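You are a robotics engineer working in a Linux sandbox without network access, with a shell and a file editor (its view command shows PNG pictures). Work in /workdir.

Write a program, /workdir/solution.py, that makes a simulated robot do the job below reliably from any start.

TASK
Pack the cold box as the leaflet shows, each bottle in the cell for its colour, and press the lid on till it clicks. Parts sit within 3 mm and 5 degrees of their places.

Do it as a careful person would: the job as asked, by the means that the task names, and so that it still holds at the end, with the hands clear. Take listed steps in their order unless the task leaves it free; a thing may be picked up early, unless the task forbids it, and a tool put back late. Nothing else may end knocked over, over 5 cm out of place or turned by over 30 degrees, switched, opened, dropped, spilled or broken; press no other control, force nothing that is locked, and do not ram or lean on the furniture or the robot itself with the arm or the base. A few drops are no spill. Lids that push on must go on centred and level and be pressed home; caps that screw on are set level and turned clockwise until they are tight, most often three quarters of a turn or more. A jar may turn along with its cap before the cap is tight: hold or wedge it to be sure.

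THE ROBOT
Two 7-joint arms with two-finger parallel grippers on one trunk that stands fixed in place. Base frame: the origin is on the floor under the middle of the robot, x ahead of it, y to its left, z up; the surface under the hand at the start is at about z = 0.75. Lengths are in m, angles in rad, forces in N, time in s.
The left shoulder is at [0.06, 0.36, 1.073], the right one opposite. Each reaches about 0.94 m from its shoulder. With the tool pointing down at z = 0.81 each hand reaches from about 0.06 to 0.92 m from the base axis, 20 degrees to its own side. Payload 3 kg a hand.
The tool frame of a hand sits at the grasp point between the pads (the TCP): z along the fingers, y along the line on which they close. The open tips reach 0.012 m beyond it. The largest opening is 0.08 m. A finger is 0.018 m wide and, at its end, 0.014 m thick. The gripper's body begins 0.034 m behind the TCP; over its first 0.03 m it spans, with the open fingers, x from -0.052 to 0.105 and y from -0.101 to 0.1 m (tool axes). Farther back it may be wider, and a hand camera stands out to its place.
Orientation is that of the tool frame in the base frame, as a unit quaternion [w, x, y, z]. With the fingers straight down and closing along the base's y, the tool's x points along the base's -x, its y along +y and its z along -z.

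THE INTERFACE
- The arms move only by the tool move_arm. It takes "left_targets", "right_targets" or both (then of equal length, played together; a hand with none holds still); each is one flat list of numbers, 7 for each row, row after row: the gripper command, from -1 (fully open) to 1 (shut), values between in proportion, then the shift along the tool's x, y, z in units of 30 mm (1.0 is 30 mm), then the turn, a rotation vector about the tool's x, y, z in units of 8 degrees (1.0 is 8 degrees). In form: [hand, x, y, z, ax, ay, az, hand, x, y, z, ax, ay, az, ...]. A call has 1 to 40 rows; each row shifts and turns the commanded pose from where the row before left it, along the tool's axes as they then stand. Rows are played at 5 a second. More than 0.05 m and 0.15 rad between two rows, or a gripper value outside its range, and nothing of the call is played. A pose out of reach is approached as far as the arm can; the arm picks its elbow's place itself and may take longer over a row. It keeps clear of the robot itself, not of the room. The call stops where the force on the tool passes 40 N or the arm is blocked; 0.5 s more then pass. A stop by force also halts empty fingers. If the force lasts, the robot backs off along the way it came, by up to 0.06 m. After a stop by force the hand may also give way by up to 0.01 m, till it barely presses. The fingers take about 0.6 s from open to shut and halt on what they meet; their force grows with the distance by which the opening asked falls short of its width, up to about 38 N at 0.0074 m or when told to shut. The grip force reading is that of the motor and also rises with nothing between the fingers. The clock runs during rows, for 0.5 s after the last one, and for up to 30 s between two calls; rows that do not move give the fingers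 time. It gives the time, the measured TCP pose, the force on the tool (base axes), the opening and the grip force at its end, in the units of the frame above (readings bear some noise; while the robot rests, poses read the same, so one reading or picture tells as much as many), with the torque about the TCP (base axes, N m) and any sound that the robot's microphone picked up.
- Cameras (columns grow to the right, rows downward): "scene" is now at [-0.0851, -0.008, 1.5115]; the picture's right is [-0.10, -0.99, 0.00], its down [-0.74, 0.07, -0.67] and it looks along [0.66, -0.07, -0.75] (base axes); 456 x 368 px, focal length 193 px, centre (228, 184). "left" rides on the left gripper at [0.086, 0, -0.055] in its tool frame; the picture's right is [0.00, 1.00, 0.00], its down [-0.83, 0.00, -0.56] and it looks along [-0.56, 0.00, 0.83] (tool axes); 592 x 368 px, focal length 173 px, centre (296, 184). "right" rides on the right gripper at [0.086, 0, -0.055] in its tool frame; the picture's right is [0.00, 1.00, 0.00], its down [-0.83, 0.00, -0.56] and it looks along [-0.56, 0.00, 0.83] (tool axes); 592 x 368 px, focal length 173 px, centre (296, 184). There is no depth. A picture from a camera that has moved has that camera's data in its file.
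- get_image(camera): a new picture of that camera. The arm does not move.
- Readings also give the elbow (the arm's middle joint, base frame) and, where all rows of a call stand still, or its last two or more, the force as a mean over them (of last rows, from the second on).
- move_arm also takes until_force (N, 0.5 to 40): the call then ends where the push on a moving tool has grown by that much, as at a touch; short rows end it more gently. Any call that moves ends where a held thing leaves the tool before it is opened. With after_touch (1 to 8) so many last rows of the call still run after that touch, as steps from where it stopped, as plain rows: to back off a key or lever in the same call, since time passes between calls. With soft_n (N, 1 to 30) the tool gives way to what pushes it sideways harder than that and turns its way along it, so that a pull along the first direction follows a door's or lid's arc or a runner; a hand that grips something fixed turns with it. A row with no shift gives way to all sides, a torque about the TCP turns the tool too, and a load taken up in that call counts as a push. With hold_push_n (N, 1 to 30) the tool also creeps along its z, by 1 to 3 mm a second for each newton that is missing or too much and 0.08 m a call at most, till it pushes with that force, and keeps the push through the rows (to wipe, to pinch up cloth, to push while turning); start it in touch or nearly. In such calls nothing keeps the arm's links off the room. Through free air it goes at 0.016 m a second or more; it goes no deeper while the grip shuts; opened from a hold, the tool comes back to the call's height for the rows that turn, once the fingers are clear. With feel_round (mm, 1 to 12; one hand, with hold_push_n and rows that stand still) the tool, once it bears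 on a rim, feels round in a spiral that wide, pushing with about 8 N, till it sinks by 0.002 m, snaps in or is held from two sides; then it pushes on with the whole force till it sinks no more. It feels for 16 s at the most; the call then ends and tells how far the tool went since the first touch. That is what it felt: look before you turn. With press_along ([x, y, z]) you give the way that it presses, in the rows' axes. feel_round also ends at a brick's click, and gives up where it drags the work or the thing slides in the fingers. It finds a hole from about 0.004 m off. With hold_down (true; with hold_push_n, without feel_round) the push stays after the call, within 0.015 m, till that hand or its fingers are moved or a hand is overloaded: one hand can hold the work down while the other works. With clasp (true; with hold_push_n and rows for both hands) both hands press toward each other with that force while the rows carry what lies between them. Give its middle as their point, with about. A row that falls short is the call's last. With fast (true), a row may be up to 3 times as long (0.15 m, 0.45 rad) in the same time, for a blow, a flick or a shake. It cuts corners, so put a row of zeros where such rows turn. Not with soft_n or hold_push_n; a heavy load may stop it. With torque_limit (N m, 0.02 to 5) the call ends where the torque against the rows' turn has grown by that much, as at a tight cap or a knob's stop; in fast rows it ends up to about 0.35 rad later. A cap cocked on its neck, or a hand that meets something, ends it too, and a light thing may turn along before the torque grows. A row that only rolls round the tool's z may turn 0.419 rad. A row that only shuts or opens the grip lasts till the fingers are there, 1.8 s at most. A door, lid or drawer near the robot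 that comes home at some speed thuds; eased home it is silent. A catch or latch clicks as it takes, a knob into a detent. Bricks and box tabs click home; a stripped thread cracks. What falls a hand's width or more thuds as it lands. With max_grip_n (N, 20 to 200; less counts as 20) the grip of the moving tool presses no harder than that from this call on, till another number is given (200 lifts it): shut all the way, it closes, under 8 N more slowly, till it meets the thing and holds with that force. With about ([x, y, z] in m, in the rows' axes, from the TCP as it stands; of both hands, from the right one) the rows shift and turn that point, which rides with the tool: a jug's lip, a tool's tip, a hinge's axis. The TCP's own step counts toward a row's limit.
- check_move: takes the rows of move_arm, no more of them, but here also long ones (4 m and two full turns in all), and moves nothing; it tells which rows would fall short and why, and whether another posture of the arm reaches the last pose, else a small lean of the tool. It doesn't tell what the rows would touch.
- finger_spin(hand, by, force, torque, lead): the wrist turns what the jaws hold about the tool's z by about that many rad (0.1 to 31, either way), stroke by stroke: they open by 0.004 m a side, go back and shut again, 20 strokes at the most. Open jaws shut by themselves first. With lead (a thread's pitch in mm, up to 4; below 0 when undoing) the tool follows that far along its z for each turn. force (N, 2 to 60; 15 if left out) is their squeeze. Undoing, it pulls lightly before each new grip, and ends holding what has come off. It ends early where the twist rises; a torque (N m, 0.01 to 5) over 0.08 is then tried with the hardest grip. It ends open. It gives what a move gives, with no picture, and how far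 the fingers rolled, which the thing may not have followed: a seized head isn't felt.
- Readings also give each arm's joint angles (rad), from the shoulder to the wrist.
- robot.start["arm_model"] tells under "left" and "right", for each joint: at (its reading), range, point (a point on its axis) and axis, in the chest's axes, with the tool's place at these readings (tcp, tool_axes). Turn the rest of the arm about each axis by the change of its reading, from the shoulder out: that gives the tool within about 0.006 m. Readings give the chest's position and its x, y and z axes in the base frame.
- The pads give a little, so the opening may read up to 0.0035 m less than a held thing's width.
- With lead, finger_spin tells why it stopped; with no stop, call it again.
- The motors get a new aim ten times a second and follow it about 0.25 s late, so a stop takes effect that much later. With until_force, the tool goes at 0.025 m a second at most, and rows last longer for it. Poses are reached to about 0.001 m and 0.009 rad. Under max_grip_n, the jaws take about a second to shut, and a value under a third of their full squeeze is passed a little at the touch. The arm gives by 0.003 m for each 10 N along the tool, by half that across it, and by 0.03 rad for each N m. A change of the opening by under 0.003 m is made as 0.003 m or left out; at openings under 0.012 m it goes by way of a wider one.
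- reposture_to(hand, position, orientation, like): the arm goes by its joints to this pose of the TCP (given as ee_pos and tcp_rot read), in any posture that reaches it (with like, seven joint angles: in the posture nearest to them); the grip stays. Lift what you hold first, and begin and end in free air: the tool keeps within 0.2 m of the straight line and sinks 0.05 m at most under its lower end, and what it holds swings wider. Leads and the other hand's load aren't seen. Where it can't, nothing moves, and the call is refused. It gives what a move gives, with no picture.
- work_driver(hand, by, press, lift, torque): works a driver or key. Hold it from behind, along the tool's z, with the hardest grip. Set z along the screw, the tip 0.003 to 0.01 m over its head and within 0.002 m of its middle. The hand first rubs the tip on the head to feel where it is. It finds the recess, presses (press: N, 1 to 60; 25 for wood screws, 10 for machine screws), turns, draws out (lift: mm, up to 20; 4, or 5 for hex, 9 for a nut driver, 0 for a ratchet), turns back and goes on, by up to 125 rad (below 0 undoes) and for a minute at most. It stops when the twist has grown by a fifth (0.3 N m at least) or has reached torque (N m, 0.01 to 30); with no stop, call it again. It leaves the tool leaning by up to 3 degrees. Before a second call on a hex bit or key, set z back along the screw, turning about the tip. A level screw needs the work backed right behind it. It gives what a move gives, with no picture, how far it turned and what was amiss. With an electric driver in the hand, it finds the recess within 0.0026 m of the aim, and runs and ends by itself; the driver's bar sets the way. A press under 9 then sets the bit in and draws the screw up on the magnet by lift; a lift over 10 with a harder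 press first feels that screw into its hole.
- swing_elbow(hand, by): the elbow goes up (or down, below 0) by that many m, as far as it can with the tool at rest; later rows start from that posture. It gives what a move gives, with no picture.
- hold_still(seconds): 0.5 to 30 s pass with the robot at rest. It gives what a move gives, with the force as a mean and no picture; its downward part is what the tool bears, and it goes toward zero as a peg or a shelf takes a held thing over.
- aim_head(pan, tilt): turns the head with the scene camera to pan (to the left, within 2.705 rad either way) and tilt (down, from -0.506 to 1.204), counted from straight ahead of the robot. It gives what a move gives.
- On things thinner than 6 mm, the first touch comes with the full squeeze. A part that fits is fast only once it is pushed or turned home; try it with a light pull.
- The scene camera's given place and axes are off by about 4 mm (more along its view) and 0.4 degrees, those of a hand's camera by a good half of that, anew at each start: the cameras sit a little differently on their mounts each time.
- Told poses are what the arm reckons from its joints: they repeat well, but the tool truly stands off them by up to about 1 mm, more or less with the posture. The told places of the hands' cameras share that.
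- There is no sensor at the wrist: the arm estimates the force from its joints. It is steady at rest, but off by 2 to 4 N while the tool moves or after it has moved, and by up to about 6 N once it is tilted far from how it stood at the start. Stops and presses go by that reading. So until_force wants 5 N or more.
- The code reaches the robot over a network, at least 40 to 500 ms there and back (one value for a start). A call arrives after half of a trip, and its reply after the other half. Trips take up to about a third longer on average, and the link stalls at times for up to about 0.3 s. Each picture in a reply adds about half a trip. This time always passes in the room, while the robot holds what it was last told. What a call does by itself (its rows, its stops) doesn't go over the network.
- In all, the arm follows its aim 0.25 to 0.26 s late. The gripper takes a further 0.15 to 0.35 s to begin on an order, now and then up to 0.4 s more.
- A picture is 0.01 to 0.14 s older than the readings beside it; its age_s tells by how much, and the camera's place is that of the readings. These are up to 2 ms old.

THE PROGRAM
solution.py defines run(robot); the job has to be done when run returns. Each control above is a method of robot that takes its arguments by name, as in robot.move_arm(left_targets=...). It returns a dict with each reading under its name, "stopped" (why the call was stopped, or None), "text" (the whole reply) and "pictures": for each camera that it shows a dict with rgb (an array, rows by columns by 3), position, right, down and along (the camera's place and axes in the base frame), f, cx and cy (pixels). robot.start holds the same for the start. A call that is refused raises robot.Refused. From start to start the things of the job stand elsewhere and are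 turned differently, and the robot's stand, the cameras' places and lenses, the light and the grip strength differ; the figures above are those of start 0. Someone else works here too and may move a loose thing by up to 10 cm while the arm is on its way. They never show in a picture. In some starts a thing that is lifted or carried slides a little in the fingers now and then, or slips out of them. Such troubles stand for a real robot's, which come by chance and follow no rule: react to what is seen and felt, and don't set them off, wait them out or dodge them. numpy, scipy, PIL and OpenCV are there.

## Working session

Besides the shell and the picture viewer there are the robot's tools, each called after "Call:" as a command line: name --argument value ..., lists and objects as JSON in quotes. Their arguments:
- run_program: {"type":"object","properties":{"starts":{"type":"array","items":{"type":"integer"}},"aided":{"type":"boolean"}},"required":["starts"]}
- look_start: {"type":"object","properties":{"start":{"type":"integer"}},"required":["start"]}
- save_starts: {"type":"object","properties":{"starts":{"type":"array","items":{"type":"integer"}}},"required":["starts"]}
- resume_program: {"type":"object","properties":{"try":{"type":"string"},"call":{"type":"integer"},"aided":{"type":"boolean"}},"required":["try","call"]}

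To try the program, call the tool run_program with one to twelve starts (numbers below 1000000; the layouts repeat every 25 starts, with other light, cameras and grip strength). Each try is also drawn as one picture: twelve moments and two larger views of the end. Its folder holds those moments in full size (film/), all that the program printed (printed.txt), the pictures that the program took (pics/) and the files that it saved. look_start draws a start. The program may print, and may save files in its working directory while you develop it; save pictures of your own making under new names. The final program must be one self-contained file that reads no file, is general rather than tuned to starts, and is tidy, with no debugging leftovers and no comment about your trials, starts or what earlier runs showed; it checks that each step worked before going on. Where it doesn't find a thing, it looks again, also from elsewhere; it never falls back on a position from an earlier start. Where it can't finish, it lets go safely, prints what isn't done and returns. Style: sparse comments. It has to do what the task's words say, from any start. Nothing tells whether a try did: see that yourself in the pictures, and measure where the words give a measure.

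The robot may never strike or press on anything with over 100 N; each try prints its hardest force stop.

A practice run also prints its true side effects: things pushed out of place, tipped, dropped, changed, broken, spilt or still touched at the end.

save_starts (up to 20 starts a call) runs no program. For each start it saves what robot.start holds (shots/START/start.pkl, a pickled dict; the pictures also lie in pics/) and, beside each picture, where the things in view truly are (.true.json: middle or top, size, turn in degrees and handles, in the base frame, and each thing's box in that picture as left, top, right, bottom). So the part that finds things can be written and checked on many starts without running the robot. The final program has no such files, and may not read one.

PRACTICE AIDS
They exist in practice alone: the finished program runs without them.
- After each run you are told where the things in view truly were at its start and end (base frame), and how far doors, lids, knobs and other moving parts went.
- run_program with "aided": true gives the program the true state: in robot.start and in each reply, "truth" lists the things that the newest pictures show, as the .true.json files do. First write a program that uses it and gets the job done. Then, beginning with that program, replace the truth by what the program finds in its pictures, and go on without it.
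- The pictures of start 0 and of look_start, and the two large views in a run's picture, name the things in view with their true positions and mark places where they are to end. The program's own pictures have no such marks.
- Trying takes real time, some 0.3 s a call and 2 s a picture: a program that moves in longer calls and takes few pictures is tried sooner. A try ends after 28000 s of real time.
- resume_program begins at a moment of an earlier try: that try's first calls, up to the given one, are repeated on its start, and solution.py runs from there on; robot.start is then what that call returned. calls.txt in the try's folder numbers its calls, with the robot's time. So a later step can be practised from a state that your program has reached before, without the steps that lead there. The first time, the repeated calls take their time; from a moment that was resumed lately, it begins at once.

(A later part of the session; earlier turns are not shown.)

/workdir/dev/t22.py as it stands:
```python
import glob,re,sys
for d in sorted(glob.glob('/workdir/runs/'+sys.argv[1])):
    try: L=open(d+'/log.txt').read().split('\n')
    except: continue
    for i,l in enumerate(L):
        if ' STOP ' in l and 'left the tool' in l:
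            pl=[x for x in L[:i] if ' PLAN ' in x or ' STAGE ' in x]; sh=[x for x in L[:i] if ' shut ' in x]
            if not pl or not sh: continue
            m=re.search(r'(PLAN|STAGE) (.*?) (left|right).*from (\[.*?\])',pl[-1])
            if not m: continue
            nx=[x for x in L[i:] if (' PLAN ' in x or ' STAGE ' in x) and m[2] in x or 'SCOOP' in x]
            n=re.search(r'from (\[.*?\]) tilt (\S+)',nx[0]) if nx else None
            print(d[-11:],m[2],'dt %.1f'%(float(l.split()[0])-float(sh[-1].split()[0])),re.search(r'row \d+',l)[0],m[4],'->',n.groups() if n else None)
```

```bash
cd /workdir/dev; python t22.py '0*' 2>&1 | tail -70
```

```text
036_start50 pink bottle dt 4.5 row 1 [375.0 82.6 0.1] -> ('[275.0 -36.2 -0.1]', '0.347')
036_start50 yellow bottle dt 6.4 row 10 [299.9 104.5 2.5] -> ('[418.9 -23.3 12.7]', '90.8')
036_start51 ice pack dt 5.9 row 6 [315.0 -147.0 -0.0] -> ('[235.0 -147.0 0.0]', '0.00936')
036_start51 green bottle dt 6.4 row 8 [350.6 41.6 -0.5] -> ('[250.8 -49.4 -0.4]', '0.179')
036_start51 yellow bottle dt 7.9 row 8 [274.8 24.0 -0.5] -> None
036_start52 ice pack dt 1.6 row 4 [235.0 -147.0 0.0] -> ('[234.6 -147.4 0.3]', '0.0754')
036_start52 ice pack dt 5.3 row 3 [234.6 -147.4 0.3] -> ('[315.0 -147.0 0.0]', '0.0314')
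036_start52 pink bottle dt 6.3 row 8 [270.6 68.2 -0.3] -> ('[199.8 -62.6 0.3]', '0.0677')
036_start52 yellow bottle dt 3.5 row 2 [282.2 -36.1 0.1] -> ('[281.9 -35.9 -0.1]', '0.183')
036_start52 yellow bottle dt 3.2 row 4 [281.9 -35.9 -0.1] -> ('[280.8 -34.5 -0.1]', '0.16')
036_start52 green bottle dt 3.7 row 2 [370.2 71.8 -0.1] -> ('[370.3 71.3 -0.1]', '0.248')
036_start52 yellow bottle dt 3.9 row 2 [188.2 74.0 -0.5] -> ('[189.6 76.1 -0.5]', '0.19')
036_start54 ice pack dt 6.6 row 6 [235.0 -147.0 0.0] -> ('[164.3 -64.5 0.4]', '0.196')
036_start54 pink bottle dt 8.4 row 13 [264.8 74.1 -0.1] -> ('[374.8 -206.3 0.4]', '0.204')
036_start55 ice pack dt 3.2 row 5 [235.0 -147.0 0.0] -> ('[234.5 -147.0 -0.2]', '0.0792')
036_start55 ice pack dt 4.8 row 8 [235.0 -147.0 0.0] -> ('[234.5 -147.0 -0.2]', '0.0792')
036_start55 pink bottle dt 5.4 row 2 [275.7 -37.0 -0.2] -> ('[274.3 -34.0 -0.6]', '0.229')
036_start55 yellow bottle dt 6.8 row 10 [387.3 -22.6 -0.8] -> ('[237.0 105.6 2.2]', '42.4')
036_start55 pink bottle dt 5.7 row 4 [276.0 40.4 -0.5] -> ('[288.3 8.6 -0.1]', '0.184')
036_start55 pink bottle dt 6.9 row 8 [-210.0 -125.0 0.0] -> ('[31.4 -81.2 36.6]', '89.6')
036_start55 lid dt 57.6 row 1 [-317.8 -4.1 0.3] -> ('[-317.3 5.4 0.4]', '0.913')
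036_start55 lid dt 5.6 row 3 [-317.8 -4.1 0.3] -> ('[-317.3 5.4 0.4]', '0.913')
036_start56 pink bottle dt 4.7 row 1 [276.8 41.4 -0.5] -> ('[276.9 44.7 -0.2]', '0.32')
036_start56 yellow bottle dt 7.1 row 4 [201.3 40.5 -0.2] -> ('[201.9 40.8 0.2]', '0.134')
036_start56 green bottle dt 5.3 row 5 [179.5 -47.8 -0.0] -> ('[238.9 108.6 4.5]', '50.6')
036_start56 yellow bottle dt 7.3 row 6 [381.1 -70.3 0.1] -> ('[276.2 -109.8 22.3]', '90.5')
036_start56 green bottle dt 4.7 row 1 [210.0 -90.0 0.0] -> ('[206.3 -89.0 -0.0]', '0.375')
036_start56 pink bottle dt 5.2 row 1 [70.8 -125.6 -0.2] -> ('[70.5 -124.7 -0.2]', '0.21')
036_start56 lid dt 3.4 row 2 [-270.4 -62.9 1.1] -> ('[-271.8 -62.0 1.0]', '0.422')
036_start57 ice pack dt 3.9 row 4 [315.0 -147.0 0.0] -> ('[315.7 -146.5 0.2]', '0.0491')
036_start57 pink bottle dt 5.4 row 2 [264.1 84.0 -1.2] -> ('[168.3 -195.9 -0.3]', '0.415')
036_start57 yellow bottle dt 7.4 row 10 [95.6 -120.0 -0.0] -> ('[484.1 88.7 -9.9]', '0.774')
036_start60 ice pack dt 1.3 row 4 [235.0 -147.0 0.0] -> ('[236.4 -147.7 0.3]', '0.0934')
036_start60 ice pack dt 6.2 row 10 [315.0 -147.0 0.0] -> None
036_start60 pink bottle dt 5.6 row 5 [276.1 39.7 -0.2] -> ('[254.7 38.4 -0.1]', '0.2')
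036_start60 yellow bottle dt 3.6 row 4 [200.9 41.3 -0.5] -> ('[201.1 41.6 -0.6]', '0.717')
036_start60 green bottle dt 1.5 row 4 [480.8 58.2 -9.8] -> ('[481.5 57.8 -9.9]', '1.02')
036_start60 green bottle dt 3.6 row 4 [481.5 57.8 -9.9] -> ('[481.3 58.3 -9.9]', '0.884')
036_start60 pink bottle dt 7.0 row 13 [359.7 17.1 -0.5] -> ('[61.7 -11.9 13.7]', '12')
036_start61 ice pack dt 3.4 row 3 [235.0 -147.0 0.0] -> ('[235.3 -147.1 -0.2]', '0.0258')
036_start61 yellow bottle dt 6.1 row 6 [200.0 41.5 -0.7] -> ('[391.9 -190.7 -5.4]', '0.391')
036_start61 green bottle dt 5.5 row 2 [215.2 -32.3 -0.3] -> ('[213.5 -31.8 -0.2]', '0.287')
036_start61 yellow bottle dt 5.1 row 4 [283.0 18.4 21.6] -> ('[296.7 5.7 21.4]', '91.1')
036_start61 green bottle dt 3.4 row 3 [423.7 80.0 -9.2] -> ('[422.9 79.6 -9.7]', '0.403')
036_start61 pink bottle dt 5.7 row 5 [277.3 -17.6 -0.5] -> ('[223.4 -17.4 -0.2]', '0.263')
036_start61 lid dt 6.4 row 10 [-245.0 -160.0 0.0] -> ('[-288.4 -48.8 -9.3]', '0.439')
036_start62 pink bottle dt 5.8 row 4 [273.4 78.5 -0.0] -> ('[371.3 -175.2 -0.1]', '0.226')
036_start62 yellow bottle dt 1.5 row 4 [375.5 -54.3 -0.5] -> ('[374.9 -54.5 -0.5]', '0.339')
036_start62 yellow bottle dt 5.8 row 4 [374.9 -54.5 -0.5] -> ('[373.1 -56.0 -0.5]', '0.122')
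036_start62 green bottle dt 6.7 row 4 [366.7 51.4 -0.5] -> ('[366.6 51.6 -0.5]', '0.201')
036_start62 pink bottle dt 4.8 row 1 [275.1 86.1 4.8] -> ('[275.2 85.3 5.0]', '52.6')
036_start62 lid dt 4.9 row 2 [-310.1 -70.3 0.4] -> ('[-310.8 -69.5 0.6]', '0.183')
037_start79 ice pack dt 2.7 row 3 [315.0 -147.0 0.0] -> ('[315.4 -147.1 0.0]', '0.184')
48_start100 yellow bottle dt 2.9 row 4 [418.7 -25.1 12.5] -> ('[488.1 -26.8 -9.4]', '0.491')
48_start100 yellow bottle dt 1.5 row 4 [488.1 -26.8 -9.4] -> ('[492.1 -28.2 -9.5]', '0.379')
48_start104 green bottle dt 6.4 row 22 [412.1 53.7 12.4] -> ('[407.1 -97.1 13.6]', '90.9')
48_start110 green bottle dt 3.7 row 7 [480.3 56.6 -9.2] -> ('[455.3 22.8 -9.3]', '0.489')
051_start16 ice pack dt 1.6 row 4 [235.0 -147.0 0.0] -> ('[235.8 -145.9 -0.0]', '0.35')
051_start22 pink bottle dt 1.5 row 4 [472.7 67.6 -9.7] -> ('[476.7 66.0 -9.7]', '0.284')
051_start24 ice pack dt 1.7 row 4 [315.0 -147.0 0.0] -> ('[314.3 -148.5 0.1]', '0.145')
051_start24 green bottle dt 4.7 row 10 [350.0 -55.0 0.0] -> ('[188.2 -43.2 9.0]', '30.1')
54_start120 ice pack dt 1.6 row 4 [235.0 -147.0 -0.0] -> ('[234.7 -147.0 0.4]', '0.183')
54_start120 pink bottle dt 4.9 row 12 [275.3 40.2 -0.1] -> ('[265.7 -13.7 -0.4]', '0.124')
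54_start120 yellow bottle dt 1.4 row 4 [344.7 -20.1 -0.5] -> ('[345.1 -19.6 -0.7]', '0.277')
54_start122 pink bottle dt 3.6 row 5 [152.8 -187.8 0.1] -> None
54_start124 short divider dt 17.7 row 1 [35.0 -180.0 0.0] -> ('[-95.0 -180.0 0.0]', '0.0493')
56_start130 pink bottle dt 1.5 row 4 [275.1 42.2 -0.2] -> ('[276.3 40.9 -0.4]', '0.729')
56_start132 ice pack dt 1.8 row 4 [235.0 -147.0 -0.0] -> None
56_start133 yellow bottle dt 5.1 row 14 [422.7 -55.1 12.9] -> ('[203.8 95.6 3.3]', '49.8')
56_start134 ice pack dt 1.5 row 4 [235.0 -147.0 0.0] -> ('[234.3 -145.3 0.2]', '0.0237')
```

View /workdir/v/a.png

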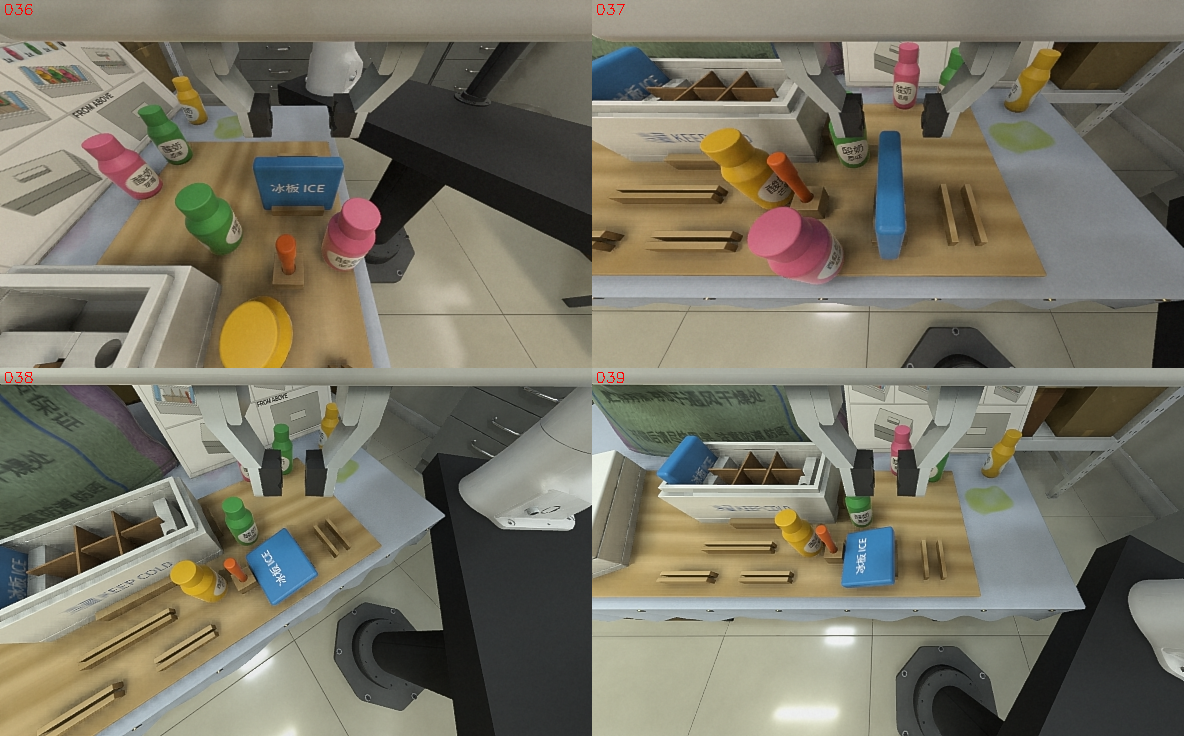

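```bash
cd /workdir/dev; cat p1_geo.py
```

```text
"""Packs the cold box as its leaflet shows and presses the lid on.

Every part is a small 3-D model that is fitted to the pictures. The box frame has its origin under
the middle of the box, x toward the logger's end and y away from the parts' holders.
"""
import itertools
import re

import cv2
import numpy as np
from scipy.ndimage import gaussian_filter
from scipy.spatial.transform import Rotation

UP = np.array([0.0, 0.0, 1.0])
DOWN = np.diag([-1.0, 1.0, -1.0])


class Trouble(Exception):
    """A step didn't work."""


# ---------------------------------------------------------------- geometry

def turn(vector):
    return Rotation.from_rotvec(vector).as_matrix()


def turn_of(matrix):
    return Rotation.from_matrix(matrix).as_rotvec()


def pose(position=(0, 0, 0), axes=None):
    T = np.eye(4)
    T[:3, 3] = position
    if axes is not None:
        T[:3, :3] = axes
    return T


def flat(x, y, z=0.0, yaw=0.0):
    c, s = np.cos(yaw), np.sin(yaw)
    return np.array([[c, -s, 0, x], [s, c, 0, y], [0, 0, 1, z], [0, 0, 0, 1.0]])


def twist(six):
    return pose(six[:3], turn(six[3:]))


def untwist(T):
    return np.r_[T[:3, 3], turn_of(T[:3, :3])]


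def inv(T):
    return pose(-T[:3, 3] @ T[:3, :3], T[:3, :3].T)


def carry(T, points):
    return np.asarray(points, float) @ T[:3, :3].T + T[:3, 3]


def shifted(T, by):
    return pose(T[:3, 3] + by, T[:3, :3])


def raised(T, by):
    return shifted(T, by * UP)


def unit(v):
    return v / (np.linalg.norm(v, axis=-1, keepdims=True) + 1e-12)


def wrap(angle):
    return (angle + np.pi) % (2 * np.pi) - np.pi


def yaw_of(T):
    return np.arctan2(T[..., 1, 0], T[..., 0, 0])


def tilt_of(T):
    return np.arccos(np.clip(T[2, 2], -1, 1))


def swing_to(axis):
    """The shortest turn that takes the upward direction to this axis, as a rotation vector."""
    normal = np.cross(UP, axis)
    return unit(normal) * np.arctan2(np.linalg.norm(normal, axis=-1, keepdims=True), axis[..., 2:])


def tool_axes(heading, pitch=0.0):
    """Fingers down, the camera looking toward heading; pitch swings the fingertips that way."""
    return turn([0, 0, heading]) @ turn([0, -pitch, 0]) @ DOWN


# ---------------------------------------------------------------- shapes

SIDES = 12


def block(x0, x1, y0, y1, z0, z1):
    """A convex solid is a set of planes, (normal, -offset) in each row."""
    (x0, x1), (y0, y1) = sorted((x0, x1)), sorted((y0, y1))
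    planes = [(1, 0, 0, -x1), (-1, 0, 0, x0), (0, 1, 0, -y1), (0, -1, 0, y0), (0, 0, 1, -z1), (0, 0, -1, z0)]
    return np.array(planes + planes[:1] * (SIDES - 4), float)


def cone(r0, z0, r1, z1):
    a = np.arange(SIDES) * 2 * np.pi / SIDES
    slope = (r1 - r0) / (z1 - z0)
    side = np.c_[np.cos(a), np.sin(a), np.full(SIDES, -slope), np.full(SIDES, slope * z0 - r0)]
    return np.vstack([side / np.hypot(1, slope), [(0, 0, 1, -z1), (0, 0, -1, z0)]])


def outline(hx, hy, z):
    c = [(-hx, -hy, z), (hx, -hy, z), (hx, hy, z), (-hx, hy, z)]
    return [(c[i], c[(i + 1) % 4]) for i in range(4)]


def posts(hx, hy, z0, z1):
    return [((x, y, z0), (x, y, z1)) for x in (-hx, hx) for y in (-hy, hy)]


def ring(x, y, z, r, start=0.0, end=2 * np.pi, n=24):
    a = np.linspace(start, end, n + 1)
    p = np.c_[x + 1.004 * r * np.cos(a), y + 1.004 * r * np.sin(a), np.full(n + 1, z)]
    return list(zip(p[:-1], p[1:]))


def skin(x0, x1, y0, y1, z0, z1, step):
    """Points all over the faces of a block."""
    axes = [np.linspace(a, b, int(np.ceil(abs(b - a) / step)) + 1) for a, b in ((x0, x1), (y0, y1), (z0, z1))]
    grid = np.stack(np.meshgrid(*axes, indexing='ij'), -1)
    inner = np.zeros(grid.shape[:3], bool)
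    inner[1:-1, 1:-1, 1:-1] = True
    return grid[~inner]


class Shape:
    """Edges to be found in pictures, solids that hide and obstruct, and points on the surface."""

    greys = 1.0  # how much an edge in brightness counts beside one in colour
    fewest = 1  # the least number of points that are sought on a line
    stoutness = 0.0005  # how much stouter or slimmer than it is it may look

    def __init__(self, lines, solids, hull, shrink=0.0004):
        self.lines = np.array(lines, float).reshape(-1, 2, 3)
        self.solids = np.array(solids)
        self.hull = np.array(hull, float)
        self.shrink = shrink
        self.height = self.hull[:, 2].max()
        self.middle = (self.hull.min(0) + self.hull.max(0)) / 2
        self.radius = np.linalg.norm(self.hull - self.middle, axis=1).max()

    def edges(self, eye):
        return self.lines

    def outward(self, points):
        """The way in which each edge point moves when the thing looks stouter than it is."""
        return np.sign(points) * (0, 1, 0)


class Round(Shape):
    """A body of revolution, given as (radius, height) pairs from the foot up."""

    def __init__(self, profile, creases):
        self.sections = [(*a, *b) for a, b in zip(profile, profile[1:]) if b[1] > a[1]]
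        self.creases = creases
        a = np.arange(12) * np.pi / 6
        hull = [(r * np.cos(t), r * np.sin(t), z) for r0, z0, r1, z1 in self.sections for t in a
                for r, z in np.linspace((r0, z0), (r1, z1), int((z1 - z0) / 0.015) + 2)]
        super().__init__([], [cone(*s) for s in self.sections], hull, shrink=0.0012)

    def edges(self, eye):
        away, toward = np.hypot(*eye[:2]) + 1e-9, np.arctan2(eye[1], eye[0])
        lines = []
        for r0, z0, r1, z1 in self.sections:
            k = (r0 + (r1 - r0) * (eye[2] - z0) / (z1 - z0)) / away
            if abs(k) < 1 and z1 - z0 > 0.005:
                for a in (toward + np.arccos(k), toward - np.arccos(k)):
                    lines.append([(r * np.cos(a), r * np.sin(a), z) for r, z in ((r0, z0), (r1, z1))])
        for r, z in self.creases:
            lines += ring(0, 0, z, r, n=24 if r > 0.01 else 12)
        return np.array(lines, float)

    def outward(self, points):
        return unit(points * (1, 1, 0))


FLOOR, RIB, SHOULDER, RIM = 0.016, 0.060, 0.074, 0.084
TABLE, BOARD_THICK = 0.75, 0.009
HOLE = (0.086, -0.0268)
SLOT_X = 0.0247
CELL_X, CELL_Y = 0.051, 0.026
POCKET_X = 0.107
LID_BODY, LID_TOP = 0.050, 0.071


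def box_shape():
    lines = outline(0.134, 0.0665, SHOULDER) + outline(0.126, 0.0585, RIM) + outline(0.118, 0.0505, RIM)
    lines += posts(0.134, 0.0665, 0.015, SHOULDER) + ring(*HOLE, RIB, 0.0066, n=12)
    solids = [block(-0.134, 0.134, -0.0665, 0.0665, 0, FLOOR)]
    for s in (1, -1):
        lines.append(((s * 0.0962, -0.0505, RIB), (s * 0.0962, 0.0505, RIB)))
        for t in (0.002, -0.002):
            lines += [((s * 0.076, t, RIB), (s * 0.076, np.sign(t) * 0.0505, RIB)),
                      ((s * 0.076, t, RIB), (s * 0.0837, t, RIB)), ((s * 0.076, t, RIB), (s * 0.076, t, FLOOR))]
        solids += [block(s * 0.118, s * 0.134, -0.0665, 0.0665, 0, SHOULDER),
                   block(s * 0.118, s * 0.126, -0.0585, 0.0585, 0, RIM),
                   block(-0.134, 0.134, s * 0.0505, s * 0.0665, 0, SHOULDER),
                   block(-0.126, 0.126, s * 0.0505, s * 0.0585, 0, RIM),
                   block(s * 0.076, s * 0.0962, -0.0505, 0.0505, 0, RIB)]
    return Shape(lines, solids, skin(-0.134, 0.134, -0.0665, 0.0665, 0, RIM, 0.02))


def card_shape(half, slots):
    t, h = 0.0015, 0.056
    ends = [-half] + [x + d for x in slots for d in (-0.0048, 0.0048)] + [half]
    lines = posts(half, t, 0.003, h) + [((x, -t, z), (x, t, z)) for x in (-half, half) for z in (0, h)]
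    for y in (-t, t):
        lines += [((a, y, h), (b, y, h)) for a, b in zip(ends[::2], ends[1::2])]
        lines += [((x + d, y, 0.030), (x + d, y, 0.052)) for x in slots for d in (-0.0018, 0.0018)]
        lines += [((s * 0.006, y, 0), (s * half, y, 0)) for s in (-1, 1)]
    return Shape(lines, [block(-half, half, -t, t, 0, h)], skin(-half, half, -t, t, 0, h, 0.015), 0.0002)


class Rounded(Shape):
    """A shape with a bar on it whose edges are rounded, so that only its silhouette is sharp."""

    def __init__(self, half, foot, rounding, lines=(), solids=(), hull=()):
        x, y, z = half
        span = (-x, x, -y, y, foot, foot + 2 * z)
        super().__init__(lines, [block(*span), *solids], [*skin(*span, 0.02), *hull],
                         np.array([[0.65 * rounding]] + [[0.0004]] * len(solids)))
        self.core, self.centre, self.rounding = np.array(half) - rounding, (0, 0, foot + z), rounding

    def edges(self, eye):
        lines, eye = list(self.lines), eye - self.centre
        for along in range(3):
            i, j = (along + 1) % 3, (along + 2) % 3
            for signs in itertools.product((1, -1), repeat=2):
                corner = self.core[[i, j]] * signs
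                d = eye[[i, j]] - corner
                spread = np.arccos(min(1, self.rounding / np.linalg.norm(d)))
                for a in np.arctan2(d[1], d[0]) + np.array([spread, -spread]):
                    normal = np.array([np.cos(a), np.sin(a)])
                    if (normal * signs >= 0).all():
                        line = np.zeros((2, 3))
                        line[:, [i, j]] = corner + self.rounding * normal
                        line[:, along] = -self.core[along], self.core[along]
                        lines.append(line + self.centre)
        return np.array(lines).reshape(-1, 2, 3)


def lid_shape():
    x, y = 0.1342, 0.0666
    span = (-x, x, -y, y, 0, LID_BODY)
    lines = outline(x, y, 0) + outline(x, y, LID_BODY) + posts(x, y, 0, LID_BODY)
    return Rounded((0.045, 0.013, 0.013), LID_BODY - 0.0042, 0.003, lines, [block(*span)], skin(*span, 0.025))


SLANT = pose((0, 0, 0.138), turn([np.radians(55), 0, 0]))


def leaflet_shape():
    x, y = 0.21, 0.162
    sheet, foot = block(-x, x, -y, y, -0.02, 0) @ inv(SLANT), block(-x, x, 0.0, 0.1, 0, 0.12)
    return Shape(carry(SLANT, outline(x, y, 0)), [sheet, foot], carry(SLANT, skin(-x, x, -y, y, -0.02, 0, 0.1)))


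# Holders on the packing board: the part that stands in it, and its place in the box frame.
HOLDERS = [('long divider', -0.030, -0.124, 0), ('short divider', -0.095, -0.180, 0),
           ('short divider', 0.035, -0.180, 0), ('ice pack', 0.235, -0.147, np.pi / 2),
           ('ice pack', 0.315, -0.147, np.pi / 2), ('logger', 0.145, -0.137, 0)]
HOLDER_SIZE = {'long divider': (0.062, 0.012, 0.015), 'short divider': (0.040, 0.012, 0.015),
               'ice pack': (0.032, 0.018, 0.016), 'logger': (0.015, 0.015, 0.025)}
BOARD_SPAN = (-0.39, 0.39, -0.21, 0.086)


def board_shape():
    solids = [block(*BOARD_SPAN, -0.02, 0), block(-0.9, 0.7, -0.235, 0.6, -0.1, -BOARD_THICK),
              block(-0.145, 0.145, -0.035, 0.035, -0.01, 0.012), block(-0.05, 0.05, -0.078, 0.078, -0.01, 0.012)]
    for name, x, y, yaw in HOLDERS:
        hx, hy, h = HOLDER_SIZE[name]
        solids.append(block(-hx, hx, -hy, hy, -0.01, h) @ inv(flat(x, y, 0, yaw)))
    return Shape([], solids, skin(-0.9, 0.7, -0.25, 0.6, -0.1, 0.025, 1.0))


def zone(*span):
    """A space to keep out of: that of the goods behind the board, or of a parked arm about its shoulder."""
    return Shape([], [block(*span)], skin(*span, 1.0))


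SHAPES = {
    'box': box_shape(), 'board': board_shape(), 'leaflet': leaflet_shape(),
    'backdrop': zone(-0.45, 0.13, 0.147, 0.5, -0.01, 0.75), 'arm': zone(-0.2, 0.5, -0.15, 0.15, -0.4, 0.5),
    'lid': lid_shape(), 'long divider': card_shape(0.0827, (-SLOT_X, SLOT_X)),
    'short divider': card_shape(0.0493, ()), 'ice pack': Rounded((0.049, 0.010, 0.043), 0, 0.005),
    'logger': Round([(0.0056, 0), (0.0056, 0.061), (0.0073, 0.064), (0.0073, 0.088)], [(0.0073, 0.0876)]),
    'bottle': Round([(0.0185, 0), (0.0212, 0.003), (0.0212, 0.060), (0.0147, 0.073), (0.0147, 0.092)],
                    [(0.0185, 0), (0.0213, 0.060), (0.0147, 0.0733), (0.0147, 0.092)]),
}
SHAPES['ice pack'].greys, SHAPES['ice pack'].fewest = 0.1, 12
SHAPES['bottle'].greys = SHAPES['logger'].greys = 0.3
SHAPES['box'].stoutness = SHAPES['long divider'].stoutness = SHAPES['short divider'].stoutness = 0
TINTS = {'ice pack': 'blue', 'logger': 'orange'}


class Thing:
    def __init__(self, kind, at, colour=None):
        self.kind, self.at, self.colour = kind, at, TINTS.get(kind, colour)
        self.shape = SHAPES[kind]
        self.name = f'{colour} {kind}' if kind == 'bottle' else kind
        self.packed = self.restood = False

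    def solids(self):
        return self.shape.solids @ inv(self.at)

    def middle(self):
        return carry(self.at, self.shape.middle)


def solid(things):
    return [t for t in things if t.kind != 'backdrop']


def gaps(points, things, radii=0.0):
    """How far each point stays from the things, up to 0.05; below zero where it enters them."""
    least = np.full(len(points), 0.05) + radii
    for thing in things:
        near = np.linalg.norm(points - thing.middle(), axis=1) < thing.shape.radius + least
        if near.any():
            planes = thing.solids()
            least[near] = np.minimum(least[near], (planes[..., :3] @ points[near].T + planes[..., 3:]).max(1).min(0))
    return least - radii


def gap(points, things, radii=0.0):
    return gaps(points, things, radii).min()


def hidden(eye, points, solids, grown):
    """Which points a solid, grown by so much, hides from the eye."""
    start = solids[..., :3] @ eye + solids[..., 3] - grown
    rate = solids[..., :3] @ (points - eye).T
    rate[np.abs(rate) < 1e-12] = 1e-12
    t = -start[..., None] / rate
    enter, leave = np.where(rate < 0, t, 0).max(1), np.where(rate > 0, t, 1).min(1)
    return (np.maximum(enter, 0) < np.minimum(leave, 1)).any(0)
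```

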